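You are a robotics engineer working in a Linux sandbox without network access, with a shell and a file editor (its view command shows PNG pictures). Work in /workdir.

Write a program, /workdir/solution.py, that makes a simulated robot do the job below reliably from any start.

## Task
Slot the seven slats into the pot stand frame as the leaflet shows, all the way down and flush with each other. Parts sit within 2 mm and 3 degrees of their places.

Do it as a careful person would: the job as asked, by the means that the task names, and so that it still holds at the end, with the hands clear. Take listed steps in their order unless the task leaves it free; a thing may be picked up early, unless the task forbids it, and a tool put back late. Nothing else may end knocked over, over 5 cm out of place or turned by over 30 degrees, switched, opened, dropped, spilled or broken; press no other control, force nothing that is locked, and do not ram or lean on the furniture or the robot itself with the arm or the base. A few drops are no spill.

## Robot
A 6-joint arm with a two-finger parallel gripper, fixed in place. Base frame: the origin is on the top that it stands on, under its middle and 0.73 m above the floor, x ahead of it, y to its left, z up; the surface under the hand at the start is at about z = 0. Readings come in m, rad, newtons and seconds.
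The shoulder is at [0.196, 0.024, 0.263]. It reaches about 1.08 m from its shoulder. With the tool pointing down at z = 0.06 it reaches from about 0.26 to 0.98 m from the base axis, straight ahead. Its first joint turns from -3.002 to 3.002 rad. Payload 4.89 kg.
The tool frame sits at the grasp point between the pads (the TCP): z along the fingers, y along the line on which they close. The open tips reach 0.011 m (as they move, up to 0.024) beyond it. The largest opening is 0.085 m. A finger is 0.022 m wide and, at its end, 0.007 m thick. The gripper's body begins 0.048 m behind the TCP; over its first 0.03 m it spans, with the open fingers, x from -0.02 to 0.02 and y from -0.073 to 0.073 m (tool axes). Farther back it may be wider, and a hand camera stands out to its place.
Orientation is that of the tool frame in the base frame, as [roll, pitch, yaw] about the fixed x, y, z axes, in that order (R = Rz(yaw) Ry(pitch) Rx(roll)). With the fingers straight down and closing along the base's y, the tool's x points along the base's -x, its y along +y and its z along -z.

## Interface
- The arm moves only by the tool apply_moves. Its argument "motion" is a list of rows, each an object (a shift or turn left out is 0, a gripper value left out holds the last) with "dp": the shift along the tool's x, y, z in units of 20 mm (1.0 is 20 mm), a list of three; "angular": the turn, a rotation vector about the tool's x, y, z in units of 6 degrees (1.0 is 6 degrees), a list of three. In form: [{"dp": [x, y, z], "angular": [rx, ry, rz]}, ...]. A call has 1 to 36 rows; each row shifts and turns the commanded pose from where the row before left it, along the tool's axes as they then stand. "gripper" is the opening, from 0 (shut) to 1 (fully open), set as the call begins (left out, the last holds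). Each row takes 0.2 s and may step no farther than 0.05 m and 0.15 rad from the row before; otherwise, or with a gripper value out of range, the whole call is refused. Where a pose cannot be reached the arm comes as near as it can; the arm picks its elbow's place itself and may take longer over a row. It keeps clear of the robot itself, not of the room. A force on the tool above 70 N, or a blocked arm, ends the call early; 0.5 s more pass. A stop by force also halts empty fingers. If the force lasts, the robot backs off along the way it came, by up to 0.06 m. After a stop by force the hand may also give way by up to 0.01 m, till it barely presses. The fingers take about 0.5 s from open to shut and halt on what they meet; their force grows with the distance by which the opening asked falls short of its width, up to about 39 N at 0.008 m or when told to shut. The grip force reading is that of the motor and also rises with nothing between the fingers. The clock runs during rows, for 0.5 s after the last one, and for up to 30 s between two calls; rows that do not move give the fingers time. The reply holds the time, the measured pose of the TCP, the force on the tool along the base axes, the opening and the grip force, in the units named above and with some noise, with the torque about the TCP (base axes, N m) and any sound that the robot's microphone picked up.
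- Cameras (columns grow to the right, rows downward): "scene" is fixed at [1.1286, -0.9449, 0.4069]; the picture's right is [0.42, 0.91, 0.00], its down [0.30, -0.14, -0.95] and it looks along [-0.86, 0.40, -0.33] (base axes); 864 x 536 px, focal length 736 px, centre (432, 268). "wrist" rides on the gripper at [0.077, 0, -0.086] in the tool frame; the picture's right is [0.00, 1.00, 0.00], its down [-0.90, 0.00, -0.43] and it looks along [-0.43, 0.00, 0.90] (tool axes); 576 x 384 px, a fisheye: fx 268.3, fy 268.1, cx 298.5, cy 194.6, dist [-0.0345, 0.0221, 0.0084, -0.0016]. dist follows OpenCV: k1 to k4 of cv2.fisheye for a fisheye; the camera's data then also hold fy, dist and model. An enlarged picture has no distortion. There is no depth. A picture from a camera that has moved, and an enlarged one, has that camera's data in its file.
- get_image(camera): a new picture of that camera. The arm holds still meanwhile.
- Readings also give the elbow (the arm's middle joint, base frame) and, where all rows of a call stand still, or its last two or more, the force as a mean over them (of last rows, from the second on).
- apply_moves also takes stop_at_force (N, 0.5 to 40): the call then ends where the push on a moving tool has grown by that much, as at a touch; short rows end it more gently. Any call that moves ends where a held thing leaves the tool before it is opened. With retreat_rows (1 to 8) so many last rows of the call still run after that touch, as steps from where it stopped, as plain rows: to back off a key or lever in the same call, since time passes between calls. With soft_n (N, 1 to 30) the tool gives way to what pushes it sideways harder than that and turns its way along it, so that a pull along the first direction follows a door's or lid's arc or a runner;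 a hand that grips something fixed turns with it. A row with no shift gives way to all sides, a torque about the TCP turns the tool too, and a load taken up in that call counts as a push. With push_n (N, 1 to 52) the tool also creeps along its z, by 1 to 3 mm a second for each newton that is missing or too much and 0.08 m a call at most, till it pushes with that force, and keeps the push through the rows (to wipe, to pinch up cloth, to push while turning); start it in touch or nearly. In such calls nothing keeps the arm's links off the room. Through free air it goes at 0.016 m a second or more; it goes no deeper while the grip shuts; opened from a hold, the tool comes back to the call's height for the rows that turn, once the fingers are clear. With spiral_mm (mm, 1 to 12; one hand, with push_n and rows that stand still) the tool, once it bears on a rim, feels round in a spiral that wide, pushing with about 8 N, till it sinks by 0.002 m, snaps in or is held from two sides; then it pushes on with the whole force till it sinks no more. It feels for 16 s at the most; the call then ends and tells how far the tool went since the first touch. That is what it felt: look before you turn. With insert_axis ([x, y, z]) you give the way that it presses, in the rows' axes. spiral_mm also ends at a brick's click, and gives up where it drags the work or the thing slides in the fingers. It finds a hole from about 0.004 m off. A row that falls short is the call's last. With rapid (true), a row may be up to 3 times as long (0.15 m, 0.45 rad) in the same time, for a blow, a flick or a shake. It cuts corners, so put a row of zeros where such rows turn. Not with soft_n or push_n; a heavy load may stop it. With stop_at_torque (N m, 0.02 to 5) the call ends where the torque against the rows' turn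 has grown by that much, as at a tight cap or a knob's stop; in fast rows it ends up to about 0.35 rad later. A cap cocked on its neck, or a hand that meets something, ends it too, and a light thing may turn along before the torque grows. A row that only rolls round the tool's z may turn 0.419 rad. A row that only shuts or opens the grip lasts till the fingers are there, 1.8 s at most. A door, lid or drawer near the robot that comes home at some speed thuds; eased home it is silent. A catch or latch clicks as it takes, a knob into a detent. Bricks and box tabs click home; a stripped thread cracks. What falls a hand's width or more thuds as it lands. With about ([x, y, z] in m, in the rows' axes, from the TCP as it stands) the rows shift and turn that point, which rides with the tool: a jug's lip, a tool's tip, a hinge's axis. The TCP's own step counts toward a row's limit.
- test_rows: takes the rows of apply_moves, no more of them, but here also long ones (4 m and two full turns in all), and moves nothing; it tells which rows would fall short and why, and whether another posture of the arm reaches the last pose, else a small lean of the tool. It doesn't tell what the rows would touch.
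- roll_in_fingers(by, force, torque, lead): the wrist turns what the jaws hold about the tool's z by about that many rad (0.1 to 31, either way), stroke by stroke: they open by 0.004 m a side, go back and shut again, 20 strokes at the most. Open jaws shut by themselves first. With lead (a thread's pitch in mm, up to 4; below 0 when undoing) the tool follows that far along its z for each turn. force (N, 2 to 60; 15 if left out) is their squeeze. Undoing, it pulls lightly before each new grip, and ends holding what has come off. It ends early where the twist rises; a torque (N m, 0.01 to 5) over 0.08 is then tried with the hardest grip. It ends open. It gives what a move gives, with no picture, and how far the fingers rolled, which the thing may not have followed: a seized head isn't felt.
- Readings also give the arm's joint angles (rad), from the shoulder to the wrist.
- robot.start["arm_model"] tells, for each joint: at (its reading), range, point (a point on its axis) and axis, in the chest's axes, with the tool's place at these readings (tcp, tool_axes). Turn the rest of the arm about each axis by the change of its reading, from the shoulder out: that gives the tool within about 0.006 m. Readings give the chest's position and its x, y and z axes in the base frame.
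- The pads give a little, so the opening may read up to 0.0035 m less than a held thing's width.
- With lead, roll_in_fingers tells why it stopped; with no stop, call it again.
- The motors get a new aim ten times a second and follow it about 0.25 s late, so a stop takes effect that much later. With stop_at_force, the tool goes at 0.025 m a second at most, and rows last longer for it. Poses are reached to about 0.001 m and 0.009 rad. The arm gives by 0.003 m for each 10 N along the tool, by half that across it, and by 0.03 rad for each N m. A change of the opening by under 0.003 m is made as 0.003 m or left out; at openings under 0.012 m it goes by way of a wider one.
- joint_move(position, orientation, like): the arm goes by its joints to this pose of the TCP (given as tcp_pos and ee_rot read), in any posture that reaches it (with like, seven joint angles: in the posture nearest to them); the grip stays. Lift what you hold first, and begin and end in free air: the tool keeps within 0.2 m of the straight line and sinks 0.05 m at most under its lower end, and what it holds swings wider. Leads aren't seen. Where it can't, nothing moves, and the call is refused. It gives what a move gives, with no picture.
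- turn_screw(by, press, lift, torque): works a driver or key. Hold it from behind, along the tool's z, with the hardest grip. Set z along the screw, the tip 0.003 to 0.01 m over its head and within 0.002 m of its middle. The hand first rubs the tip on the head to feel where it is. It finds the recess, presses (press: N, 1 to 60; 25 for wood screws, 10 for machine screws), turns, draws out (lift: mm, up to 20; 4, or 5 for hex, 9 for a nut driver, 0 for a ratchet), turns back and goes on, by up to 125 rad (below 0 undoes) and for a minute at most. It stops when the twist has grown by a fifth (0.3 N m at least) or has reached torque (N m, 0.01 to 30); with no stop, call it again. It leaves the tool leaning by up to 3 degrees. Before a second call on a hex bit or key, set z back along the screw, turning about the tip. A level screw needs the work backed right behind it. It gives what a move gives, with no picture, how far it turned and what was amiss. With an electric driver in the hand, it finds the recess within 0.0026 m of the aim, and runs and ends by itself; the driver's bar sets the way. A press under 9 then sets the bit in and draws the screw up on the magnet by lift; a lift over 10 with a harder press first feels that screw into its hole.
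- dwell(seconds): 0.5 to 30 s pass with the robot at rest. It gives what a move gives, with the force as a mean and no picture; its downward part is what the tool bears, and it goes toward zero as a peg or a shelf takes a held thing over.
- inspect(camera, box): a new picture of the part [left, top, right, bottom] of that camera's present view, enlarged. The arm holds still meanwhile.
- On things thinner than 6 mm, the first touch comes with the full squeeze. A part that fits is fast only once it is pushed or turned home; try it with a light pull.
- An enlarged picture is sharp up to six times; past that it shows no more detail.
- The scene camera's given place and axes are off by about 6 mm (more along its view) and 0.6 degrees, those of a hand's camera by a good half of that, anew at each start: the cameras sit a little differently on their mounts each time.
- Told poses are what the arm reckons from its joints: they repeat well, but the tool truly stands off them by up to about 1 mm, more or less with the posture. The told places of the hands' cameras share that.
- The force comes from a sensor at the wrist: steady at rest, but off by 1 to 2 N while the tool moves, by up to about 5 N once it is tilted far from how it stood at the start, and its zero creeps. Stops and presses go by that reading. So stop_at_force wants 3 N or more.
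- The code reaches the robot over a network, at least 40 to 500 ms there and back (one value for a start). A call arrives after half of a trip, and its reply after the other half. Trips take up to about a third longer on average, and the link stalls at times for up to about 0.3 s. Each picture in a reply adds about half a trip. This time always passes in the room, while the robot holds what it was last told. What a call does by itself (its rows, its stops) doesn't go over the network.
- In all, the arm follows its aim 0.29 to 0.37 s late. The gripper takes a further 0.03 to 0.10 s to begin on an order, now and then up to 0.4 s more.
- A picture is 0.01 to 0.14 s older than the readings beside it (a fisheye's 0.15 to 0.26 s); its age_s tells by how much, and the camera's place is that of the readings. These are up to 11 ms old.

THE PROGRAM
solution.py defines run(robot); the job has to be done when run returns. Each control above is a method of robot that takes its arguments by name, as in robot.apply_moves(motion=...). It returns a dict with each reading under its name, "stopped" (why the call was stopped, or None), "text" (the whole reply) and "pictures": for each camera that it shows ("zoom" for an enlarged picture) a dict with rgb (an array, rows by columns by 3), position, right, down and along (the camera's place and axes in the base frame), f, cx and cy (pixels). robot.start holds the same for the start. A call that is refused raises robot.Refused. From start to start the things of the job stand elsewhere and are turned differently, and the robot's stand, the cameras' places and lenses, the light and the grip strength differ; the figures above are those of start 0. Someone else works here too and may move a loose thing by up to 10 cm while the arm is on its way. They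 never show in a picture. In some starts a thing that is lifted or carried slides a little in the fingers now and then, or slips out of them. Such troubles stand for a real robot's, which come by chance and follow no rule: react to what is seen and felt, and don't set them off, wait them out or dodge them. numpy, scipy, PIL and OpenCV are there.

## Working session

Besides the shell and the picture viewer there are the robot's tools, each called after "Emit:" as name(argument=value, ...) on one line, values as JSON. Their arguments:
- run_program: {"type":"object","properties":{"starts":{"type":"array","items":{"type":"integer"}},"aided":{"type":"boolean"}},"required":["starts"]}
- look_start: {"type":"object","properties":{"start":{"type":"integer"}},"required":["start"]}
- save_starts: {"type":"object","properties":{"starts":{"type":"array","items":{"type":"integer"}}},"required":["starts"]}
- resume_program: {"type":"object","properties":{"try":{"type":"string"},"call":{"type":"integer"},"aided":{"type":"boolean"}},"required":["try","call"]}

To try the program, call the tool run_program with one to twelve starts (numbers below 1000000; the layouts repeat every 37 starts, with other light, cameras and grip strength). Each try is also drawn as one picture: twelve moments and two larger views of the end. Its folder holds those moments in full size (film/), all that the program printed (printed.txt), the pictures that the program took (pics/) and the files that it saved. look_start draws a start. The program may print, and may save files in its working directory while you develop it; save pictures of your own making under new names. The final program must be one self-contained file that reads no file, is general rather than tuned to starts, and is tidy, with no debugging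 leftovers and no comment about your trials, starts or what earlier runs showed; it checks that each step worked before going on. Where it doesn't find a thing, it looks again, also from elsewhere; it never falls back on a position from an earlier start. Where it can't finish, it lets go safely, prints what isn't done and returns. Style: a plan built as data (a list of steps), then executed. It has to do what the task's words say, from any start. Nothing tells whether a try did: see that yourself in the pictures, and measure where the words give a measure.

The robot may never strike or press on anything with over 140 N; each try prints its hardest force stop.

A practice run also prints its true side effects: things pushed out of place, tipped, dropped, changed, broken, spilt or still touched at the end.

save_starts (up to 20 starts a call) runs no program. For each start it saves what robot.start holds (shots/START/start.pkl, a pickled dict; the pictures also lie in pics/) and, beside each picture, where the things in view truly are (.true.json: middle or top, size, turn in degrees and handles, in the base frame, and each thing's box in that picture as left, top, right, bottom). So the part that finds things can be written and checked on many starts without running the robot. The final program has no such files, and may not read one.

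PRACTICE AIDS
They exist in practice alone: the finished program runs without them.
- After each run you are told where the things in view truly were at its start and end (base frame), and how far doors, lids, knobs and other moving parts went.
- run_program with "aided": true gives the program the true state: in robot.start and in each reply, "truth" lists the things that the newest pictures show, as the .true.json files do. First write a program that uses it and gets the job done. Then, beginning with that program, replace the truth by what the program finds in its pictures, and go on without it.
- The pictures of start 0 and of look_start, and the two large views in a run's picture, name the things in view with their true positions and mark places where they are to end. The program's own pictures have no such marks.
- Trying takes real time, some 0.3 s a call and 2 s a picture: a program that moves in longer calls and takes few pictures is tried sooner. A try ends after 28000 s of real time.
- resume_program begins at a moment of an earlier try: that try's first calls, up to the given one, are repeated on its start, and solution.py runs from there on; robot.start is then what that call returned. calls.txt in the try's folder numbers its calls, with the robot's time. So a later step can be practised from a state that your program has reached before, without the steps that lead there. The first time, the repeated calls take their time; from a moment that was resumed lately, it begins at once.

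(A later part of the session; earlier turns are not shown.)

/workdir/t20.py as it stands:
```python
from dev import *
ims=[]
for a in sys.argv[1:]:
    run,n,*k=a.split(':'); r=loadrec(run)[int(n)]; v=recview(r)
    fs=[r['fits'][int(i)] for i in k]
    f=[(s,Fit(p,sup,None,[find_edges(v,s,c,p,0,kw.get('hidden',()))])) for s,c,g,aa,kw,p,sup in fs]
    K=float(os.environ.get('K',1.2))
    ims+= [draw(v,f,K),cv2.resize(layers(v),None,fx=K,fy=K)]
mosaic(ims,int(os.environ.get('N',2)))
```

View /workdir/runs/020_start28/film.png

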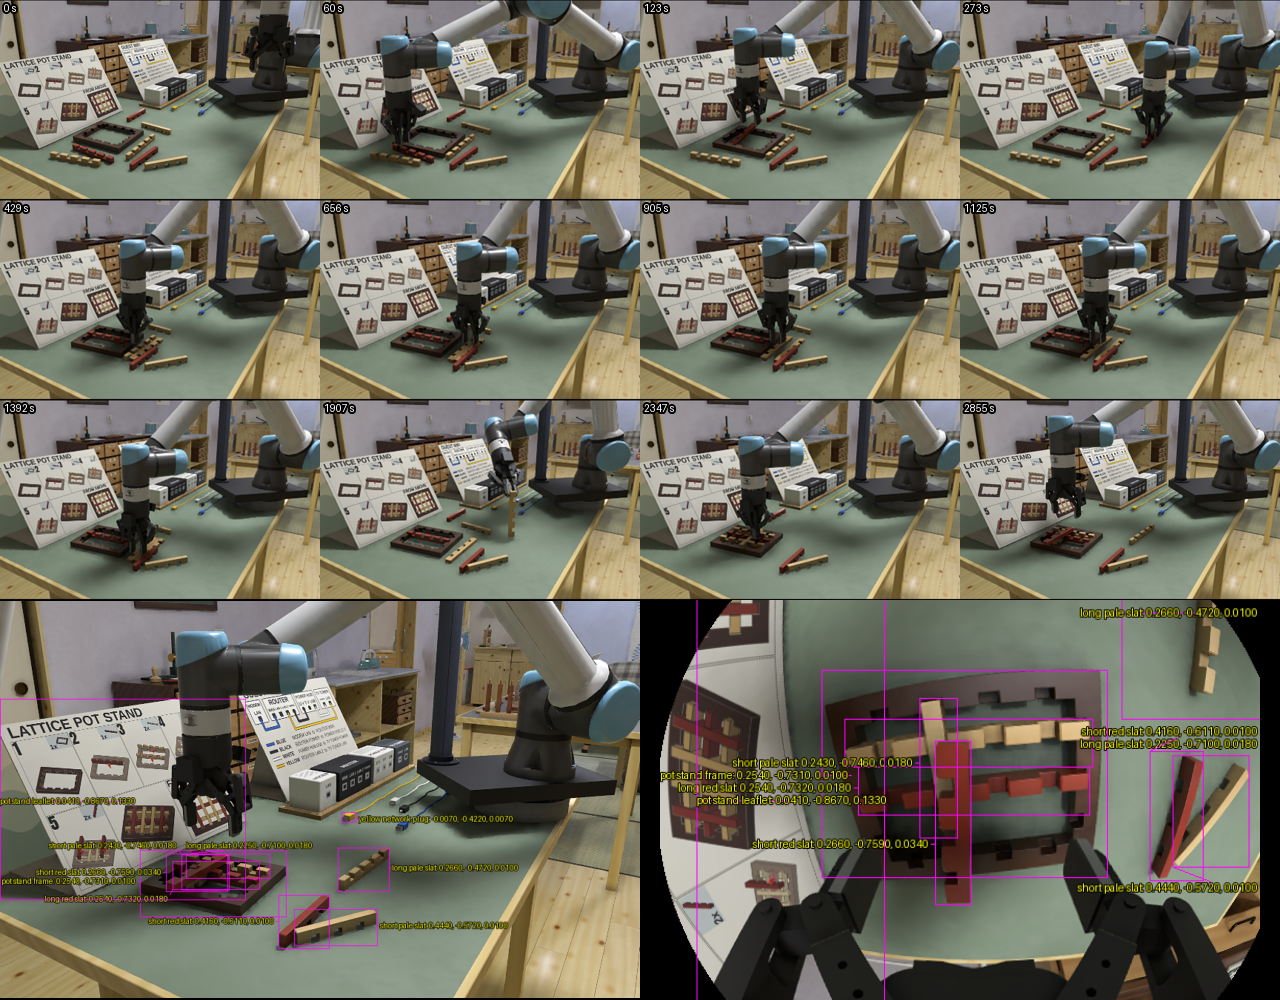

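```bash
cd /workdir && grep -v "^  #\|^    fit\|^    places\|^  view\|^  test\|grasp_points" runs/020_start28/log.txt | sed "s/Seat(size=//; s/colour=//; s/offset=//; s/000000000[0-9]*//g" | cut -c1-170 | awk '/could not be set upright/{n++} n>=3' | head -230
```

```text
>> slot in the first long pale slat: the slat could not be set upright
      TRUE long pale slat [340, -626, 6] -41.0 90 [0.0, 0.012]
= look_closely 'long', 'pale', 0.036) [ 339.9  -626.8     6.      0.      0.    139.14] True 
= -> look_closely [ 340.17 -625.52    6.9   -92.11   -0.35  139.31]
= pick 'long', 'pale', 0.036) [ 340.17 -625.52    6.9   -92.11   -0.35  139.31] 0.0 
= -> pick False
= pick 'long', 'pale', 0.036) [ 340.17 -625.52    6.9   -92.11   -0.35  139.31] -0.036 
= -> pick False
= pick 'long', 'pale', 0.036) [ 340.17 -625.52    6.9   -92.11   -0.35  139.31] 0.036 
= -> pick False
= drag_clear [ 340.17 -625.52    6.9   -92.11   -0.35  139.31] 
  slide [ 325.4  -643.7    35.9   179.91    0.    139.29] [1.7, 2.6, 3.7] None
= -> drag_clear None
= look_closely 'long', 'pale', 0.036) [ 325.4  -643.7     6.      0.      0.    139.31] True 
      TRUE long pale slat [325, -645, 6] -41.0 90 [0.0, 0.012]
= -> look_closely [ 324.57 -644.84    6.11  -88.96   -0.    139.28]
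= pick 'long', 'pale', 0.036) [ 324.57 -644.84    6.11  -88.96   -0.    139.28] 0.036 
= -> pick False
= pick 'long', 'pale', 0.036) [ 324.57 -644.84    6.11  -88.96   -0.    139.28] 0.071 
= -> pick False
= pick 'long', 'pale', 0.036) [ 324.57 -644.84    6.11  -88.96   -0.    139.28] 0.0 
      TRUE long red slat [254, -731, 18] -126.0 0 [0.008, 0.028]
= -> pick False
= drag_clear [ 324.57 -644.84    6.11  -88.96   -0.    139.28] 
  slide [ 340.   -627.7    36.   -179.91   -0.    139.4 ] [-1.4, -1.5, 3.3] None
= -> drag_clear None
= look_closely 'long', 'pale', 0.036) [ 340.   -627.7     6.      0.      0.    139.28] True 
      TRUE long pale slat [341, -627, 6] -41.0 90 [0.0, 0.012]
= -> look_closely [ 350.01 -604.19    2.16 -174.47    0.19  139.24]
= pick 'long', 'pale', 0.036) [ 350.01 -604.19    2.16 -174.47    0.19  139.24] 0.0 
= -> pick False
= pick 'long', 'pale', 0.036) [ 350.01 -604.19    2.16 -174.47    0.19  139.24] -0.036 
= -> pick False
= pick 'long', 'pale', 0.036) [ 350.01 -604.19    2.16 -174.47    0.19  139.24] 0.036 
= -> pick False
= drag_clear [ 350.01 -604.19    2.16 -174.47    0.19  139.24] 
  slide [ 365.8  -585.2    38.2   179.91    0.    139.4 ] [-1.9, -0.1, 5.6] None
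= -> drag_clear None
= look_closely 'long', 'pale', 0.036) [ 365.8  -585.2    10.      0.      0.    139.24] True 
      TRUE short pale slat [442, -574, 10] -80.0 0 [0.0, 0.02]
      TRUE short red slat [414, -613, 10] -45.0 0 [0.0, 0.02]
= -> look_closely [ 340.82 -626.25    7.65   84.82   -0.43  139.15]
= pick 'long', 'pale', 0.036) [ 340.82 -626.25    7.65   84.82   -0.43  139.15] 0.0 
= -> pick False
= pick 'long', 'pale', 0.036) [ 340.82 -626.25    7.65   84.82   -0.43  139.15] -0.036 
      TRUE long pale slat [349, -607, 6] -41.0 90 [0.0, 0.012]
= -> pick False
= pick 'long', 'pale', 0.036) [ 340.82 -626.25    7.65   84.82   -0.43  139.15] 0.036 
= -> pick False
= drag_clear [ 340.82 -626.25    7.65   84.82   -0.43  139.15] 
  slide [ 325.7  -644.5    36.   -179.97    0.    139.11] [1.4, 2.6, 3.2] None
= -> drag_clear None
= look_closely 'long', 'pale', 0.036) [ 325.7  -644.5     6.      0.      0.    139.15] True 
      TRUE long pale slat [325, -646, 6] -41.0 90 [0.0, 0.012]
= -> look_closely [ 325.28 -645.85    5.5   -87.14    0.14  139.14]
= pick 'long', 'pale', 0.036) [ 325.28 -645.85    5.5   -87.14    0.14  139.14] 0.036 
= -> pick False
= pick 'long', 'pale', 0.036) [ 325.28 -645.85    5.5   -87.14    0.14  139.14] 0.071 
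= -> pick False
= pick 'long', 'pale', 0.036) [ 325.28 -645.85    5.5   -87.14    0.14  139.14] 0.0 
= -> pick False
= drag_clear [ 325.28 -645.85    5.5   -87.14    0.14  139.14] 
  slide [ 340.7  -629.1    36.   -179.62    0.11  139.17] [-2.2, -1.1, 5.3] None
= -> drag_clear None
= look_closely 'long', 'pale', 0.036) [ 340.7  -629.1     6.      0.      0.    139.14] True 
      TRUE long pale slat [341, -629, 6] -41.0 90 [0.0, 0.012]
= -> look_closely [ 348.8  -606.92    7.66   80.01   -0.41  139.46]
= pick 'long', 'pale', 0.036) [ 348.8  -606.92    7.66   80.01   -0.41  139.46] 0.0 
= -> pick False
= pick 'long', 'pale', 0.036) [ 348.8  -606.92    7.66   80.01   -0.41  139.46] -0.036 
>> slot in the first long pale slat: the slat is no longer where it was
= look_closely 'long', 'pale', 0.036) [ 340.7  -629.1     6.      0.      0.    139.14] True 
= -> look_closely [ 348.53 -606.84    7.63   80.02   -0.28  139.37]
= pick 'long', 'pale', 0.036) [ 348.53 -606.84    7.63   80.02   -0.28  139.37] 0.0 
= -> pick False
= pick 'long', 'pale', 0.036) [ 348.53 -606.84    7.63   80.02   -0.28  139.37] -0.036 
= -> pick False
= pick 'long', 'pale', 0.036) [ 348.53 -606.84    7.63   80.02   -0.28  139.37] 0.036 
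= -> pick False
= drag_clear [ 348.53 -606.84    7.63   80.02   -0.28  139.37] 
  slide [ 363.4  -589.8    35.9  -179.91   -0.    139.4 ] [-1.6, -0.9, 2.0] None
= -> drag_clear None
= look_closely 'long', 'pale', 0.036) [ 363.4  -589.8     6.      0.      0.    139.37] True 
      TRUE long pale slat [364, -589, 6] -41.0 90 [0.0, 0.012]
      TRUE short pale slat [444, -572, 10] -77.0 0 [0.0, 0.02]
      TRUE short red slat [416, -611, 10] -42.0 0 [0.0, 0.02]
= -> look_closely [ 364.13 -589.32    5.91   91.52    0.23  139.29]
= pick 'long', 'pale', 0.036) [ 364.13 -589.32    5.91   91.52    0.23  139.29] 0.036 
= -> pick True
= find_clearing long 
= -> find_clearing [ 286.14 -446.04   10.      0.      0.    -43.11]
= look_closely 'long', 'pale', 0.036) [ 285.31 -445.89   10.      0.      0.    136.88] True 
      TRUE long pale slat [286, -446, 6] -43.0 90 [0.0, 0.012]
      TRUE short red slat [416, -611, 10] -41.0 0 [0.0, 0.02]
= -> look_closely [ 285.26 -446.15    6.13   89.65    0.24  136.94]
= turn_over 'long', 'pale', 0.036) [ 285.26 -446.15    6.13   89.65    0.24  136.94] 
= -> turn_over None
= look_closely 'long', 'pale', 0.036) [ 284.74 -445.54   10.      0.      0.    136.93] True 
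      TRUE long pale slat [285, -445, 10] -43.0 0 [0.0, 0.02]
= -> look_closely [ 284.26 -444.75   10.      0.      0.    136.59]
= pick 'long', 'pale', 0.036) [ 284.26 -444.75   10.      0.      0.    136.59] 0.0 
= -> pick True
= insert 'long', 'pale', 0.036) 
      TRUE long pale slat [225, -709, 44] -126.0 0 [0.034, 0.054]
= -> insert None
= press 'long', 'pale', 0.036) 0 12 
= -> press proud -0.3
      TRUE long pale slat [225, -710, 18] -126.0 0 [0.008, 0.028]
= look_closely 'long', 'pale', -0.036) [ 346.26 -612.68   10.      0.      0.    140.  ] False 
= -> look_closely [ 340.32 -629.27    5.55  -86.94   -0.05  139.33]
= pick 'long', 'pale', -0.036) [ 340.32 -629.27    5.55  -86.94   -0.05  139.33] 0.0 
= -> pick True
= find_clearing long 
= -> find_clearing [ 286.14 -446.04   10.      0.      0.    -43.11]
= look_closely 'long', 'pale', -0.036) [ 285.96 -445.99   10.      0.      0.    136.82] True 
= -> look_closely [ 285.77 -446.33    5.83  -90.58    0.29  136.81]
= turn_over 'long', 'pale', -0.036) [ 285.77 -446.33    5.83  -90.58    0.29  136.81] 
= -> turn_over None
= look_closely 'long', 'pale', -0.036) [ 284.3  -445.7    10.      0.      0.    136.93] True 
= -> look_closely [ 284.31 -445.28   10.      0.      0.    136.84]
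= pick 'long', 'pale', -0.036) [ 284.31 -445.28   10.      0.      0.    136.84] 0.0 
= -> pick True
= insert 'long', 'pale', -0.036) 
      TRUE long pale slat [284, -752, 42] -126.0 0 [0.032, 0.052]
= -> insert None
= press 'long', 'pale', -0.036) 0 12 
= -> press proud -0.5
      TRUE long pale slat [284, -752, 18] -126.0 0 [0.008, 0.028]
= look_closely 'short', 'pale', 0.018) [ 193.95 -552.83   10.      0.      0.     40.  ] False 
= -> look_closely [ 196.29 -553.44   10.      0.      0.     42.98]
= pick 'short', 'pale', 0.018) [ 196.29 -553.44   10.      0.      0.     42.98] 0.0 
= -> pick True
INJECT 3 (0, 60, 80, 0)
>> slot in the first short pale slat: injected drop
      TRUE short pale slat [193, -687, 27] -47.0 17 [0.0, 0.055]
= look_closely 'short', 'pale', 0.018) [ 206.19 -695.14   10.      0.      0.    133.79] True 
= -> look_closely [ 192.95 -687.54   26.43    0.26   16.64  132.99]
= pick 'short', 'pale', 0.018) [ 192.95 -687.54   26.43    0.26   16.64  132.99] 0.018 
= -> pick True
= find_clearing short 
= -> find_clearing [ 254.31 -460.8    10.      0.      0.    -47.13]
= look_closely 'short', 'pale', 0.018) [ 253.73 -461.13   10.      0.      0.    132.95] True 
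      TRUE short pale slat [254, -461, 10] -47.0 0 [0.0, 0.02]
= -> look_closely [ 253.83 -461.83   10.      0.      0.    132.96]
= pick 'short', 'pale', 0.018) [ 253.83 -461.83   10.      0.      0.    132.96] 0.0 
= -> pick True
= insert 'short', 'pale', 0.018) 
      TRUE short pale slat [266, -716, 44] -36.0 1 [0.034, 0.054]
  slide [ 264.3  -716.1    52.1   179.97   -0.11  143.58] [-1.1, 2.7, 7.0] None
= -> insert None
= press 'short', 'pale', 0.018) 0 12 
= -> press proud -0.1
      TRUE long pale slat [283, -753, 18] -126.0 0 [0.008, 0.028]
      TRUE short pale slat [265, -717, 18] -36.0 0 [0.008, 0.028]
= look_closely 'short', 'pale', -0.018) [ 190.2  -685.07   10.      0.      0.    132.  ] False 
= -> look_closely [ 271.51 -724.27   10.      0.      0.    143.68]
= pick 'short', 'pale', -0.018) [ 271.51 -724.27   10.      0.      0.    143.68] 0.0 
= -> pick False
= pick 'short', 'pale', -0.018) [ 271.51 -724.27   10.      0.      0.    143.68] -0.018 
= -> pick False
= pick 'short', 'pale', -0.018) [ 271.51 -724.27   10.      0.      0.    143.68] 0.018 
= -> pick False
= drag_clear [ 271.51 -724.27   10.      0.      0.    143.68] 
  slide [ 285.2  -705.5    51.8  -179.97   -0.11  143.81] [-3.2, -0.8, 3.6] None
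= -> drag_clear None
= look_closely 'short', 'pale', -0.018) [ 285.2  -705.5    10.      0.      0.    143.68] True 
      TRUE long pale slat [226, -709, 18] -126.0 0 [0.008, 0.028]
= -> look_closely [ 293.98 -737.51   18.06  178.99    0.23   53.72]
= pick 'short', 'pale', -0.018) [ 293.98 -737.51   18.06  178.99    0.23   53.72] 0.018 
= -> pick True
= find_clearing short 
= -> find_clearing [ 254.39 -460.77   10.      0.      0.    -47.12]
= look_closely 'short', 'pale', -0.018) [ 253.72 -460.02   10.      0.      0.    133.1 ] True 
      TRUE long pale slat [265, -472, 10] -47.0 0 [0.0, 0.02]
      TRUE long red slat [254, -732, 18] -126.0 0 [0.008, 0.028]
      TRUE long pale slat [225, -710, 18] -127.0 0 [0.008, 0.028]
      TRUE short pale slat [227, -484, 10] 43.0 0 [0.0, 0.02]
= -> look_closely [ 226.24 -484.22   10.      0.      0.     43.1 ]
= pick 'short', 'pale', -0.018) [ 226.24 -484.22   10.      0.      0.     43.1 ] 0.0 
= -> pick True
= insert 'short', 'pale', -0.018) 
      TRUE long pale slat [266, -472, 10] -47.0 0 [0.0, 0.02]
      TRUE short pale slat [245, -746, 43] 144.0 0 [0.032, 0.053]
= -> insert None
= press 'short', 'pale', -0.018) 0 12 
= -> press proud -0.5
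      TRUE short pale slat [243, -746, 18] 144.0 0 [0.008, 0.028]
= look_closely 'short', 'red', 0.054) [  39.55 -597.29   10.      0.      0.    136.  ] False 
= -> look_closely [  46.04 -602.53   10.      0.      0.    138.03]
= pick 'short', 'red', 0.054) [  46.04 -602.53   10.      0.      0.    138.03] 0.0 
= -> pick True
INJECT 5 (-30, 0, 80, 50)
>> slot in the first short red slat: injected drop
      TRUE short red slat [268, -759, 34] -44.0 90 [0.028, 0.04]
= look_closely 'short', 'red', 0.054) [ 236.47 -755.37    6.      0.      0.    134.35] True 
= -> look_closely [ 267.37 -758.78   33.13   89.51   -0.01  136.47]
= pick 'short', 'red', 0.054) [ 267.37 -758.78   33.13   89.51   -0.01  136.47] -0.018 
= -> pick True
= find_clearing short 
>> slot in the first short red slat: there is no free place to lay the slat
      TRUE short red slat [267, -759, 34] -44.0 90 [0.028, 0.04]
= look_closely 'short', 'red', 0.054) [ 266.9  -758.75   10.      0.      0.    136.59] True 
= -> look_closely [ 267.22 -759.1    33.67   88.68   -0.13  136.52]
= pick 'short', 'red', 0.054) [ 267.22 -759.1    33.67   88.68   -0.13  136.52] -0.018 
= -> pick True
= find_clearing short 
>> slot in the first short red slat: there is no free place to lay the slat
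      TRUE short red slat [267, -759, 34] -43.0 90 [0.028, 0.04]
= look_closely 'short', 'red', 0.054) [ 266.53 -759.23   10.      0.      0.    136.82] True 
= -> look_closely [ 266.45 -759.28   33.95   88.57   -0.33  136.76]
= pick 'short', 'red', 0.054) [ 266.45 -759.28   33.95   88.57   -0.33  136.76] -0.018 
= -> pick True
= find_clearing short 
>> slot in the first short red slat: there is no free place to lay the slat
      TRUE short red slat [267, -758, 34] -43.0 90 [0.028, 0.04]
= look_closely 'short', 'red', 0.054) [ 266.13 -758.13   10.      0.      0.    137.11] True 
= -> look_closely [ 266.49 -758.51   34.     88.61   -0.36  137.03]
= pick 'short', 'red', 0.054) [ 266.49 -758.51   34.     88.61   -0.36  137.03] -0.018 
= -> pick True
= find_clearing short 
>> slot in the first short red slat: there is no free place to lay the slat
      TRUE short red slat [266, -759, 34] -43.0 90 [0.028, 0.04]
= look_closely 'short', 'red', 0.054) [ 266.14 -758.68   10.      0.      0.    137.34] True 
= -> look_closely [ 266.27 -758.97   33.34   88.3    -0.24  137.08]
= pick 'short', 'red', 0.054) [ 266.27 -758.97   33.34   88.3    -0.24  137.08] -0.018 
= -> pick True
= find_clearing short 
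>> slot in the first short red slat: there is no free place to lay the slat
>> Not done: slot in the first short red slat; slot in the second short red slat; check the finished stand
```

```bash
cd /workdir && grep -n "find_clearing short" runs/020_start28/log.txt | tail -3; awk 'NR>=1' runs/020_start28/log.txt | tail -75 | cut -c1-220 | grep -v "    fit"; cat t17.py
```

```text
3065:= find_clearing short 
3162:= find_clearing short 
3251:= find_clearing short 
  #1277 2815.5 rise z=109.1 lean=0 err [ 0.87  0.33  0.9   0.09  0.11 -0.34] F [-0.6, 0.9, -0.1] M [-0.13, -0.08, 0.02] w 85.1  
  #1278 2817.7 travel z=109.0 lean=0 err [ 0.7   0.05  1.    0.09  0.11 -0.29] F [-0.9, 1.1, -0.3] M [-0.16, -0.1, 0.01] w 85.1  
  view 290 look_along look_closely
    places short red [(0.52, 272, -714, 60), (0.3, 290, -774, 127), (0.25, 240, -756, 60), (0.22, 292, -738, 91), (0.19, 260, -728, 60), (0.18, 266, -758, 139)]
    places short red [(0.52, 268, -718, 56), (0.42, 270, -764, 135), (0.37, 246, -750, 51), (0.24, 288, -724, 79), (0.2, 288, -766, 120), (0.17, 262, -800, 171)]
    places short red [(0.76, 268, -756, 135), (0.38, 264, -716, 56), (0.28, 242, -748, 51), (0.25, 286, -726, 84), (0.22, 290, -746, 103), (0.12, 260, -792, 171)]
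    places short red [(0.52, 272, -714, 60), (0.3, 290, -774, 127), (0.25, 240, -756, 60), (0.22, 292, -738, 91), (0.19, 260, -728, 60), (0.18, 266, -758, 139)]
    places short red [(0.52, 268, -718, 56), (0.42, 270, -764, 135), (0.37, 246, -750, 51), (0.24, 288, -724, 79), (0.2, 288, -766, 120), (0.17, 262, -800, 171)]
    places short red [(0.76, 268, -756, 135), (0.38, 264, -716, 56), (0.28, 242, -748, 51), (0.25, 286, -726, 84), (0.22, 290, -746, 103), (0.12, 260, -792, 171)]
= -> look_closely [ 266.27 -758.97   33.34   88.3    -0.24  137.08]
= grasp_points Seat(size='short', colour='red', offset=0.054000000000000006) [ 266.27 -758.97   33.34   88.3    -0.24  137.08] 
= -> grasp_points [-18.  18. -53.  53.]
= pick Seat(size='short', colour='red', offset=0.054000000000000006) [ 266.27 -758.97   33.34   88.3    -0.24  137.08] -0.018000000000000002 
  #1280 2825.8 pick z=79.3 lean=0 err [ 0.54  0.02  1.26  0.09  0.11 -0.54] F [-1.0, 0.7, 0.1] M [-0.12, -0.12, 0.03] w 28.7  
  view 291 pick g
  #1282 2828.8 pick z=56.1 lean=0 err [ 0.43  0.09  0.73  0.18  0.23 -0.62] F [-1.0, 0.8, 0.0] M [-0.12, -0.12, 0.03] w 28.7  
  #1283 2830.3 close_on z=56.2 lean=0 err  F [-1.0, 1.0, 0.4] M [-0.17, -0.14, 0.02] w 19.9  
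  #1284 2831.5 rise z=70.7 lean=0 err [ 0.79  0.02  1.13  0.3   0.11 -0.1 ] F [-1.1, 1.0, -1.1] M [-0.15, -0.14, 0.01] w 19.9  
= -> pick True
= find_clearing short 
  test would fall short: row 9, 10, 11, 12 (row 9: the arm would meet the robot's body; short by 0.022 m and 1.152 rad; another posture of the arm reaches the last pose)
  test would fall short: row 9, 10, 11 (row 9: the arm would meet the robot's body; short by 0.015 m and 0.803 rad; another posture of the arm reaches the last pose)
  test would fall short: row 9, 10, 11 (row 9: the arm would meet the robot's body; short by 0.014 m and 0.768 rad; another posture of the arm reaches the last pose)
  test would fall short: row 9, 10, 11 (row 9: the arm would meet the robot's body; short by 0.021 m and 1.1 rad; another posture of the arm reaches the last pose)
  test would fall short: row 9, 10, 11, 12 (row 9: the arm would meet the robot's body; short by 0.023 m and 1.204 rad; another posture of the arm reaches the last pose)
  test would fall short: row 9, 10, 11, 12 (row 9: the arm would meet the robot's body; short by 0.022 m and 1.152 rad; another posture of the arm reaches the last pose)
  test would fall short: row 9, 10, 11 (row 9: the arm would meet the robot's body; short by 0.016 m and 0.873 rad; another posture of the arm reaches the last pose)
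  test would fall short: row 9, 10, 11 (row 9: the arm would meet the robot's body; short by 0.021 m and 1.082 rad; another posture of the arm reaches the last pose)
  test would fall short: row 9, 10, 11 (row 9: the arm would meet the robot's body; short by 0.021 m and 1.082 rad; another posture of the arm reaches the last pose)
  test would fall short: row 9, 10 (row 9: the arm would meet the robot's body; short by 0.013 m and 0.681 rad; another posture of the arm reaches the last pose)
  test would fall short: row 9, 10, 11 (row 9: the arm would meet the robot's body; short by 0.016 m and 0.82 rad; another posture of the arm reaches the last pose)
  test would fall short: row 9, 10, 11 (row 9: the arm would meet the robot's body; short by 0.016 m and 0.82 rad; another posture of the arm reaches the last pose)
  test would fall short: row 9, 10, 11, 12 (row 9: the arm would meet the robot's body; short by 0.022 m and 1.169 rad; another posture of the arm reaches the last pose)
  test would fall short: row 9, 10, 11, 12 (row 9: the arm would meet the robot's body; short by 0.017 m and 0.89 rad; another posture of the arm reaches the last pose)
  test would fall short: row 9, 10, 11, 12 (row 9: the arm would meet the robot's body; short by 0.024 m and 1.257 rad; another posture of the arm reaches the last pose)
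  test would fall short: row 9, 10, 11, 12 (row 9: the arm would meet the robot's body; short by 0.023 m and 1.222 rad; another posture of the arm reaches the last pose)
  test would fall short: row 9, 10, 11 (row 9: the arm would meet the robot's body; short by 0.02 m and 1.047 rad; another posture of the arm reaches the last pose)
  test would fall short: row 9, 10, 11, 12 (row 9: the arm would meet the robot's body; short by 0.023 m and 1.204 rad; another posture of the arm reaches the last pose)
  test would fall short: row 9, 10, 11, 12, 13 (row 9: the arm would meet the robot's body; short by 0.024 m and 1.274 rad; another posture of the arm reaches the last pose)
  test would fall short: row 9, 10, 11 (row 9: the arm would meet the robot's body; short by 0.02 m and 1.047 rad; another posture of the arm reaches the last pose)
  test would fall short: row 9, 10, 11 (row 9: the arm would meet the robot's body; short by 0.022 m and 1.152 rad; another posture of the arm reaches the last pose)
  test would fall short: row 9, 10, 11, 12 (row 9: the arm would meet the robot's body; short by 0.021 m and 1.1 rad; another posture of the arm reaches the last pose)
  test would fall short: row 9, 10, 11, 12 (row 9: the arm would meet the robot's body; short by 0.018 m and 0.908 rad; another posture of the arm reaches the last pose)
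  test would fall short: row 9, 10, 11 (row 9: the arm would meet the robot's body; short by 0.019 m and 0.977 rad; another posture of the arm reaches the last pose)
  test would fall short: row 9, 10, 11, 12, 13 (row 9: the arm would meet the robot's body; short by 0.026 m and 1.326 rad; another posture of the arm reaches the last pose)
  test would fall short: row 9, 10, 11 (row 9: the arm would meet the robot's body; short by 0.014 m and 0.75 rad; another posture of the arm reaches the last pose)
  test would fall short: row 9, 10, 11 (row 9: the arm would meet the robot's body; short by 0.009 m and 0.489 rad; another posture of the arm reaches the last pose)
  test would fall short: row 9, 10, 11, 12 (row 9: the arm would meet the robot's body; short by 0.018 m and 0.925 rad; another posture of the arm reaches the last pose)
  test would fall short: row 9, 10, 11 (row 9: the arm would meet the robot's body; short by 0.014 m and 0.75 rad; another posture of the arm reaches the last pose)
  test would fall short: row 9, 10 (row 9: the arm would meet the robot's body; short by 0.013 m and 0.698 rad; another posture of the arm reaches the last pose)
>> slot in the first short red slat: there is no free place to lay the slat
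  #1315 2844.7 rise z=72.5 lean=0 err [ 0.71  0.23  1.49  0.18  0.23 -0.1 ] F [-0.6, 1.0, -0.7] M [-0.15, -0.07, 0.02] w 19.9  
  #1316 2846.0 travel z=75.2 lean=0 err [ 0.04  0.32  1.08  0.09  0.35 -0.07] F [-1.1, 1.4, -1.0] M [-0.21, -0.14, 0.0] w 19.9  
  #1317 2849.2 lower z=56.1 lean=0 err [ -0.1    0.04 -36.92   0.09   0.24  -0.07] F [-0.4, 0.7, 0.6] M [-0.12, -0.06, 0.03] w 19.9 NOT-THERE 
  #1318 2850.7 release z=56.0 lean=0 err  F [-0.6, 1.1, -0.2] M [-0.16, -0.06, 0.03] w 28.7  
  #1319 2852.6 rise z=109.8 lean=0 err [ 0.07  0.07  0.2   0.21  0.24 -0.07] F [-1.0, 0.8, -1.0] M [-0.12, -0.12, 0.01] w 28.7  
  #1320 2854.7 withdraw z=110.0 lean=0 err [ 0.66 -0.26  0.    0.09  0.11 -0.57] F [-0.3, 0.3, -0.2] M [-0.06, -0.05, 0.02] w 85.1  
>> Not done: slot in the first short red slat; slot in the second short red slat; check the finished stand
from dev import *
from multiprocessing import Pool
def one(run):
    R=pickle.load(open(run+'/rec.pkl','rb'))
    cal=[r for r in R if r['who']=='calibrate' and r['pic'].get('dist') is not None][:3]
    if len(cal)<3: return None
    F=[t for r in cal for t in r['truth'] if 'frame' in t['name']][0]; frame=level_pose(*F['centre'],F['yaw']*DEG)
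    st=pickle.load(open(f"shots/{int(run.split('start')[1])%37}/start.pkl",'rb'))
    class Rb: start=st
    h=Hand(Rb)
    views=[recview(r) for r in cal]
    top=TopMap(views,frame[:2,3],0.46,2*MM); og=open_ground(top,frame)
    im=layers(top); im[og<.5]=im[og<.5]//3+60
    for rad in (0.44,0.62): cv2.circle(im,tuple(np.round(top.cells(h.hub)).astype(int).tolist()),int(rad/top.cell),(255,255,255),1)
    im=np.ascontiguousarray(im[::-1]); cv2.putText(im,run[5:],(5,20),0,.6,(255,255,255),2)
    return im
ims=[i for i in Pool(2).map(one,sorted(glob.glob('runs/01[67]_*'))) if i is not None]
mosaic(ims,5,s=0.75)
```

```bash
cd /workdir && for s in 24 26 29; do echo "=== $s"; grep -v "^  #[0-9]* [0-9]\|^    fit\|^    places\|^  view\|^  test\|= grasp_points" runs/020_start$s/log.txt | sed "s/Seat(size=//; s/colour=//; s/offset=//; s/000000000[0-9]*//g" | cut -c1-130 | awk '/INJECT|SLIP/{p=1} p{print} /= insert/{p=0}' | grep -v "^= look_closely\|^= pick\|^= find_cl\|-> turn"; done
```

```text
=== 24
INJECT 0 (0, 0, 35, 0)
>> slot in the long red slat: injected drop
      TRUE long red slat [342, -672, 10] -102.0 0 [0.0, 0.02]
= -> look_closely [ 341.61 -671.35   10.      0.      0.     77.58]
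= -> grasp_points [  0. -36.  36. -71.  71.]
= -> pick True
= insert 'long', 'red', 0) 
INJECT 1 (0, 85, 0, 0)
>> slot in the first long pale slat: injected drop
      TRUE long pale slat [267, -599, 6] 44.0 90 [0.0, 0.012]
= -> look_closely [ 266.56 -598.95    5.64  -91.24    0.22   44.19]
= -> grasp_points [  0. -36.  36. -71.  71.]
= -> pick True
= -> find_clearing [ 326.54 -446.72   10.      0.      0.    -39.19]
      TRUE long pale slat [324, -448, 6] 141.0 90 [0.0, 0.012]
= -> look_closely [ 323.67 -447.35    6.14  -88.27   -0.14  141.1 ]
= turn_over 'long', 'pale', 0.036) [ 323.67 -447.35    6.14  -88.27   -0.14  141.1 ] 
      TRUE long pale slat [324, -448, 10] 141.0 0 [0.0, 0.02]
= -> look_closely [ 323.86 -447.9    10.      0.      0.    141.41]
= -> grasp_points [  0. -36.  36. -71.  71.]
= -> pick True
= insert 'long', 'pale', 0.036) 
INJECT 3 (0, 10, 60, 0)
>> slot in the first short pale slat: injected drop
      TRUE short pale slat [336, -666, 38] -75.0 0 [0.028, 0.048]
= -> look_closely [ 336.17 -666.02   37.69   -0.25    0.11  105.31]
= -> grasp_points [  0. -18.  18. -53.  53.]
= -> pick True
= -> find_clearing [ 331.15 -420.32   10.      0.      0.    -57.19]
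      TRUE short pale slat [330, -421, 10] -57.0 0 [0.0, 0.02]
= -> look_closely [ 329.68 -421.     10.      0.      0.    123.04]
= -> grasp_points [  0. -18.  18. -53.  53.]
= -> pick True
= insert 'short', 'pale', 0.018) 
INJECT 5 (50, 3, 95, 0)
>> slot in the first short red slat: injected drop
      TRUE short red slat [386, -629, 34] -46.0 90 [0.028, 0.04]
= -> look_closely [ 385.96 -628.63   33.32   89.56   -0.17  133.98]
= -> grasp_points [-18.  18. -53.  53.]
= -> pick True
= -> find_clearing [ 345.57 -410.66   10.      0.      0.    -55.2 ]
      TRUE short red slat [343, -411, 6] -55.0 90 [0.0, 0.012]
= -> look_closely [ 343.33 -411.28    5.81   89.53   -0.16  125.02]
= turn_over 'short', 'red', 0.054) [ 343.33 -411.28    5.81   89.53   -0.16  125.02] 
      TRUE short red slat [343, -412, 10] -55.0 0 [0.0, 0.02]
= -> look_closely [ 343.7  -412.22   10.      0.      0.    125.12]
= -> grasp_points [  0. -18.  18. -53.  53.]
= -> pick True
= insert 'short', 'red', 0.054) 
=== 26
INJECT 0 (60, 0, 10, 0)
>> slot in the long red slat: injected drop
      TRUE long red slat [400, -471, 26] -116.0 12 [0.0, 0.053]
= -> look_closely [ 400.35 -471.16   25.84   -2.63  -11.37   63.56]
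= -> grasp_points [  0. -36. -71.  71.  36.]
= -> pick True
= -> find_clearing [ 221.96 -598.6    10.      0.      0.    -74.87]
      TRUE long red slat [222, -599, 10] -75.0 0 [0.0, 0.02]
= -> look_closely [ 222.62 -598.56   10.      0.      0.    105.19]
= -> grasp_points [  0. -36.  36. -71.  71.]
= -> pick True
= insert 'long', 'red', 0) 
INJECT 2 (0, -20, 8, 0)
>> slot in the second long pale slat: injected drop
      TRUE long pale slat [402, -544, 26] -125.0 90 [0.02, 0.032]
= -> look_closely [ 402.55 -544.66   25.28   88.64    0.23   54.84]
= -> grasp_points [  0.  36. -36. -71.  71.]
= -> pick True
= -> find_clearing [ 222.17 -598.54   10.      0.      0.    -74.85]
      TRUE long pale slat [223, -599, 6] -74.0 90 [0.0, 0.012]
= -> look_closely [ 223.14 -599.52    5.78   89.77    0.26  105.72]
= turn_over 'long', 'pale', -0.036) [ 223.14 -599.52    5.78   89.77    0.26  105.72] 
      TRUE long pale slat [224, -599, 10] -74.0 0 [0.0, 0.02]
= -> look_closely [ 224.28 -599.34   10.      0.      0.    105.7 ]
= -> grasp_points [  0. -36.  36. -71.  71.]
= -> pick True
= insert 'long', 'pale', -0.036) 
  #216 SLIP go travel [ 178.   -564.7    76.5  -179.79    0.06   47.38] stopped in row 6: the held thing left the tool; the comman
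>> slot in the second short pale slat: the slat slipped out of the fingers
      TRUE short red slat [124, -649, 10] -132.0 0 [0.0, 0.02]
      TRUE short pale slat [162, -579, 6] -130.0 90 [0.0, 0.012]
= -> look_closely [ 161.5  -579.56    5.02   88.88    0.16   50.01]
= -> grasp_points [ 18.  53. -18. -53.]
= -> pick True
= -> find_clearing [ 415.86 -379.36   10.      0.      0.    -46.83]
      TRUE short pale slat [417, -379, 6] -47.0 90 [0.0, 0.012]
= -> look_closely [ 416.64 -379.26    6.69   89.84   -0.07  133.34]
= turn_over 'short', 'pale', -0.018) [ 416.64 -379.26    6.69   89.84   -0.07  133.34] 
      TRUE short pale slat [416, -378, 10] -47.0 0 [0.0, 0.02]
= -> look_closely [ 416.05 -378.59   10.      0.      0.    133.26]
= -> grasp_points [  0. -18.  18. -53.  53.]
  #279 SLIP rise pick [ 416.   -378.5    77.   -179.97    0.11  133.33] stopped in row 3: the held thing left the tool; the comman
>> slot in the second short pale slat: the slat slipped out of the fingers
      TRUE short pale slat [416, -377, 10] -42.0 0 [0.0, 0.02]
= -> look_closely [ 415.99 -377.86   10.      0.      0.    138.58]
= -> grasp_points [  0. -18.  18. -53.  53.]
= -> pick True
= insert 'short', 'pale', -0.018) 
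  #324 SLIP go travel [ 245.5  -588.3    76.3  -179.91    0.11   47.61] stopped in row 10: the held thing left the tool; the comma
>> slot in the first short red slat: the slat slipped out of the fingers
      TRUE short red slat [221, -601, 10] -129.0 0 [0.0, 0.02]
= -> look_closely [ 220.64 -602.2    10.      0.      0.     51.12]
= -> grasp_points [  0. -18.  18. -53.  53.]
= -> pick True
= insert 'short', 'red', 0.054) 
INJECT 6 (0, 0, 45, 0)
>> slot in the second short red slat: injected drop
      TRUE short red slat [377, -524, 38] -86.0 0 [0.028, 0.048]
= -> look_closely None
>> slot in the second short red slat: no such slat was found
= -> look_closely [ 377.56 -524.11   37.85    0.09    0.14   93.89]
= -> grasp_points [  0. -18.  18. -53.  53.]
= -> pick True
= -> find_clearing [ 196.67 -584.35   10.      0.      0.    -56.84]
      TRUE short red slat [197, -585, 10] -56.0 0 [0.0, 0.02]
= -> look_closely [ 197.79 -585.43   10.      0.      0.    123.49]
= -> grasp_points [  0. -18.  18. -53.  53.]
= -> pick True
= insert 'short', 'red', -0.054) 
=== 29
INJECT 0 (0, 66, 0, 0)
>> slot in the long red slat: injected drop
      TRUE long red slat [288, -665, 30] 133.0 0 [0.02, 0.04]
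= -> look_closely [ 287.96 -664.22   30.96   -0.13   -0.46  133.01]
= -> grasp_points [  0. -36.  36. -71.  71.]
= -> pick True
= -> find_clearing [ 424.55 -501.68   10.      0.      0.    -34.  ]
      TRUE long red slat [424, -501, 10] 146.0 0 [0.0, 0.02]
= -> look_closely [ 423.85 -501.51   10.      0.      0.    146.07]
= -> grasp_points [  0. -36.  36. -71.  71.]
= -> pick True
= insert 'long', 'red', 0) 
INJECT 2 (110, 0, 5, 0)
>> slot in the second long pale slat: injected drop
      TRUE long pale slat [250, -547, 22] -55.0 92 [0.0, 0.045]
      TRUE long pale slat [310, -645, 18] -47.0 0 [0.008, 0.028]
= -> look_closely [ 250.53 -547.01   22.02  -91.25   11.61  125.27]
= -> grasp_points [  0.  36.  71. -36. -71.]
= -> pick True
= -> find_clearing [ 425.12 -501.26   10.      0.      0.    -33.93]
      TRUE long pale slat [424, -502, 6] -34.0 90 [0.0, 0.012]
= -> look_closely [ 424.27 -502.26    4.89  -88.01    0.12  146.16]
= turn_over 'long', 'pale', -0.036) [ 424.27 -502.26    4.89  -88.01    0.12  146.16] 
      TRUE long pale slat [425, -503, 10] -34.0 0 [0.0, 0.02]
= -> look_closely [ 424.33 -503.03   10.      0.      0.    146.11]
= -> grasp_points [  0. -36.  36. -71.  71.]
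= -> pick True
= insert 'long', 'pale', -0.036) 
INJECT 4 (-18, 4, 90, 0)
>> slot in the second short pale slat: injected drop
      TRUE long pale slat [364, -597, 18] -47.0 0 [0.008, 0.028]
      TRUE short pale slat [347, -637, 29] 43.0 1 [0.017, 0.04]
= -> look_closely [ 346.88 -636.28   28.59   -0.46    1.34   42.91]
= -> grasp_points [  0. -18.  18. -53.  53.]
= -> pick True
= -> find_clearing [ 424.75 -501.53   10.      0.      0.    -33.97]
      TRUE short pale slat [426, -502, 10] 146.0 0 [0.0, 0.02]
= -> look_closely [ 426.4  -502.53   10.      0.      0.    146.2 ]
= -> grasp_points [  0. -18.  18. -53.  53.]
= -> pick True
= insert 'short', 'pale', -0.018) 
INJECT 6 (80, 0, 90, 0)
>> slot in the second short red slat: injected drop
      TRUE short red slat [301, -581, 18] -137.0 0 [0.008, 0.028]
      TRUE short red slat [284, -564, 30] -138.0 0 [0.02, 0.04]
= -> look_closely [ 283.94 -562.94   30.28   -0.6    -0.16   42.61]
= -> grasp_points [  0. -18.  18. -53.  53.]
= -> pick True
= -> find_clearing [ 366.08 -420.55   10.      0.      0.    -33.95]
      TRUE short red slat [366, -422, 10] -34.0 0 [0.0, 0.02]
= -> look_closely [ 366.55 -422.24   10.      0.      0.    146.03]
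= -> grasp_points [  0. -18.  18. -53.  53.]
= -> pick True
= insert 'short', 'red', -0.054) 
```

```bash
cd /workdir && awk '/INJECT 6/{p=1} p' runs/020_start26/log.txt | grep -v "^  #" | cut -c1-200 | head -70
```

```text
INJECT 6 (0, 0, 45, 0)
>> slot in the second short red slat: injected drop
  test every row is in reach
      TRUE short red slat [377, -524, 38] -86.0 0 [0.028, 0.048]
  view 92 spot_frame find_frame
    fit spot_frame frame brown sup 0.99 [1. 1. 1. 1.] n 150 at [ 376.48 -523.44    9.14    0.      0.     48.79] chg [ 2.44  2.35 -0.86  0.    0.    0.79]
  view 93 survey take_stock
  view 94 survey take_stock
  view 95 survey take_stock
= look_closely Seat(size='short', colour='red', offset=-0.054000000000000006) [ 376.59 -524.53   10.      0.      0.     93.91] True 
  view 96 look_along look_closely
  view 97 look_along look_closely
    places short red [(0.34, 416, -484, 139), (0.24, 428, -498, 144), (0.19, 370, -512, 72), (0.19, 390, -516, 51), (0.13, 358, -548, 51), (0.12, 390, -558, 84)]
    places short red [(0.61, 412, -482, 139), (0.32, 390, -512, 51), (0.22, 368, -508, 72), (0.13, 392, -530, 72), (0.12, 376, -548, 100), (0.11, 424, -496, 144)]
    places short red [(0.59, 408, -482, 139), (0.22, 378, -532, 96), (0.22, 388, -506, 51), (0.17, 398, -522, 67), (0.14, 372, -496, 91), (0.11, 416, -554, 48)]
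= -> look_closely None
    places short red [(0.37, 416, -481, 139), (0.22, 748, -483, 39), (0.2, 366, -507, 72), (0.2, 24, -807, 44), (0.2, 46, -859, 135), (0.19, 352, -543, 56)]
    places short red [(0.56, 414, -481, 139), (0.26, 366, -507, 72), (0.24, 732, -483, 39), (0.21, 394, -531, 75), (0.21, 58, -845, 135), (0.2, 390, -511, 51)]
    places short red [(0.57, 412, -485, 139), (0.29, 114, -905, 108), (0.24, 364, -505, 75), (0.24, 394, -531, 75), (0.23, 716, -483, 39), (0.21, 400, -513, 63)]
  view 98 survey find_slat
  view 99 survey find_slat
  view 100 survey find_slat
    places short red [(0.42, 414, -481, 139), (0.23, 366, -509, 72), (0.23, 20, -813, 48), (0.21, 62, -843, 135), (0.19, 108, -911, 112), (0.18, 378, -491, 100)]
    places short red [(0.55, 412, -483, 139), (0.33, 30, -801, 48), (0.29, 116, -903, 112), (0.28, 364, -503, 75), (0.21, 388, -509, 44), (0.2, 394, -531, 75)]
    places short red [(0.56, 410, -485, 139), (0.46, -17, -735, 39), (0.44, 38, -793, 48), (0.27, 364, -505, 75), (0.25, 400, -513, 63), (0.23, 394, -531, 75)]
>> slot in the second short red slat: no such slat was found
  test every row is in reach
  view 101 spot_frame find_frame
    fit spot_frame frame brown sup 0.99 [1. 1. 1. 1.] n 150 at [ 376.73 -523.8     9.09    0.      0.     48.75] chg [ 2.13  1.58 -0.91  0.    0.    0.75]
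  view 102 survey take_stock
  view 103 survey take_stock
  view 104 survey take_stock
= look_closely Seat(size='short', colour='red', offset=-0.054000000000000006) [ 376.59 -524.53   10.      0.      0.     93.91] True 
  view 105 look_along look_closely
  view 106 look_along look_closely
    places short red [(0.36, 412, -486, 139), (0.22, 392, -516, 51), (0.21, 366, -514, 72), (0.14, 424, -500, 144), (0.13, 354, -548, 60), (0.12, 386, -534, 36)]
    places short red [(0.64, 412, -484, 139), (0.3, 388, -512, 51), (0.25, 364, -506, 75), (0.16, 400, -536, 19), (0.13, 376, -536, 96), (0.1, 352, -544, 60)]
    places short red [(0.6, 410, -482, 139), (0.43, 376, -532, 96), (0.27, 388, -508, 51), (0.22, 394, -534, 75), (0.18, 364, -500, 75), (0.11, 416, -554, 48)]
    places short red [(0.36, 412, -486, 139), (0.22, 392, -516, 51), (0.21, 366, -514, 72), (0.14, 424, -500, 144), (0.13, 354, -548, 60), (0.12, 386, -534, 36)]
    places short red [(0.64, 412, -484, 139), (0.3, 388, -512, 51), (0.25, 364, -506, 75), (0.16, 400, -536, 19), (0.13, 376, -536, 96), (0.1, 352, -544, 60)]
    places short red [(0.6, 410, -482, 139), (0.43, 376, -532, 96), (0.27, 388, -508, 51), (0.22, 394, -534, 75), (0.18, 364, -500, 75), (0.11, 416, -554, 48)]
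    fit fit_loose_slat short red sup 0.92 [1.   1.   0.91 1.  ] n 243 at [ 377.56 -524.11   37.85    0.09    0.14   93.89] chg [ 8.27 -1.84  3.85  0.09  0.14 -2.11]
    fit fit_loose_slat short red sup 0.44 [0.67 0.91 0.32 0.68] n 133 at [ 374.72 -524.42   33.96   88.74    7.53   92.92] chg [ 8.26  3.96 -1.02 -0.85 -3.05 -7.54]
    fit fit_loose_slat short red sup 0.71 [1.   1.   0.86 0.81] n 213 at [ 377.79 -523.97   38.72  179.87   -0.37   93.72] chg [ 8.39  2.09 -4.72 -0.13  0.37  2.28]
    fit fit_loose_slat short red sup 0.64 [0.69 1.   0.7  0.69] n 175 at [ 381.94 -523.52   41.61  -90.01   -0.57   93.71] chg [  8.4  -11.61  -6.26  -0.03   2.29  -0.57]
    fit <lambda> short red sup 0.89 [1.   1.   0.74 1.  ] n 111 at [ 377.6  -524.05   37.98    0.09    0.14   93.95] chg [ 0.06 -0.05  0.13  0.    0.    0.06]
    fit <lambda> short red sup 0.32 [0.88 1.   0.37 0.29] n 57 at [ 375.5  -524.31   34.08   88.83    7.54   93.59] chg [ 0.05  0.11  0.79 -0.    0.66 -0.  ]
    fit <lambda> short red sup 0.66 [1.   1.   0.65 0.67] n 89 at [ 377.74 -524.     38.63  179.87   -0.37   93.75] chg [-0.03 -0.05  0.09 -0.    0.   -0.03]
    fit <lambda> short red sup 0.69 [0.5  1.   0.92 0.27] n 91 at [ 381.92 -523.48   41.78  -90.01   -0.57   93.69] chg [ 0.05 -0.18  0.02 -0.    0.03  0.  ]
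= -> look_closely [ 377.56 -524.11   37.85    0.09    0.14   93.89]
= grasp_points Seat(size='short', colour='red', offset=-0.054000000000000006) [ 377.56 -524.11   37.85    0.09    0.14   93.89] 
= -> grasp_points [  0. -18.  18. -53.  53.]
= pick Seat(size='short', colour='red', offset=-0.054000000000000006) [ 377.56 -524.11   37.85    0.09    0.14   93.89] 0.0 
  view 107 pick g
    fit pick short red sup 0.99 [1. 1. 1. 1.] n 157 at [ 377.45 -523.97   37.63    0.09    0.14   93.86] chg [ 0.15  0.09 -0.21  0.    0.   -0.03]
= -> pick True
= find_clearing short 
  test would fall short: row 9, 10 (row 9: the arm would meet the robot's body; short by 0.006 m and 0.297 rad; another posture of the arm reaches the last pose)
  test would fall short: row 9, 10, 11 (row 9: the arm would meet the robot's body; short by 0.014 m and 0.75 rad; another posture of the arm reaches the last pose)
  test would fall short: row 9, 10, 11 (row 9: the arm would meet the robot's body; short by 0.015 m and 0.768 rad; another posture of the arm reaches the last pose)
  test every row is in reach
= -> find_clearing [ 196.67 -584.35   10.      0.      0.    -56.84]
= look_closely Seat(size='short', colour='red', offset=-0.054000000000000006) [ 197.37 -584.93   10.      0.      0.    123.47] True 
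      TRUE short red slat [197, -585, 10] -56.0 0 [0.0, 0.02]
  view 108 look_along look_closely
  view 109 look_along look_closely
    places short red [(0.99, 197, -588, 123), (0.05, 209, -602, 120), (0.03, 187, -572, 120), (0.03, 375, -494, 79), (0.01, 287, -614, 24), (0.0, 389, -482, 91)]
    places short red [(1.0, 197, -582, 123), (0.05, 367, -498, 75), (0.03, 279, -608, 24), (0.0, 353, -548, 56), (0.0, 273, -590, 19), (0.0, 379, -482, 100)]
    places short red [(0.42, 195, -578, 123), (0.05, 355, -502, 75), (0.04, 273, -596, 24), (0.02, 351, -534, 56), (0.01, 261, -582, 15), (0.0, 351, -484, 75)]
    places short red [(0.99, 197, -588, 123), (0.05, 209, -602, 120), (0.03, 187, -572, 120), (0.03, 375, -494, 79), (0.01, 287, -614, 24), (0.0, 389, -482, 91)]
```

```bash
cd /workdir && K=0.85 N=4 python3 t20.py 020_start26:96 020_start26:97 020_start26:93 020_start26:94
```

```text
(no output)
```

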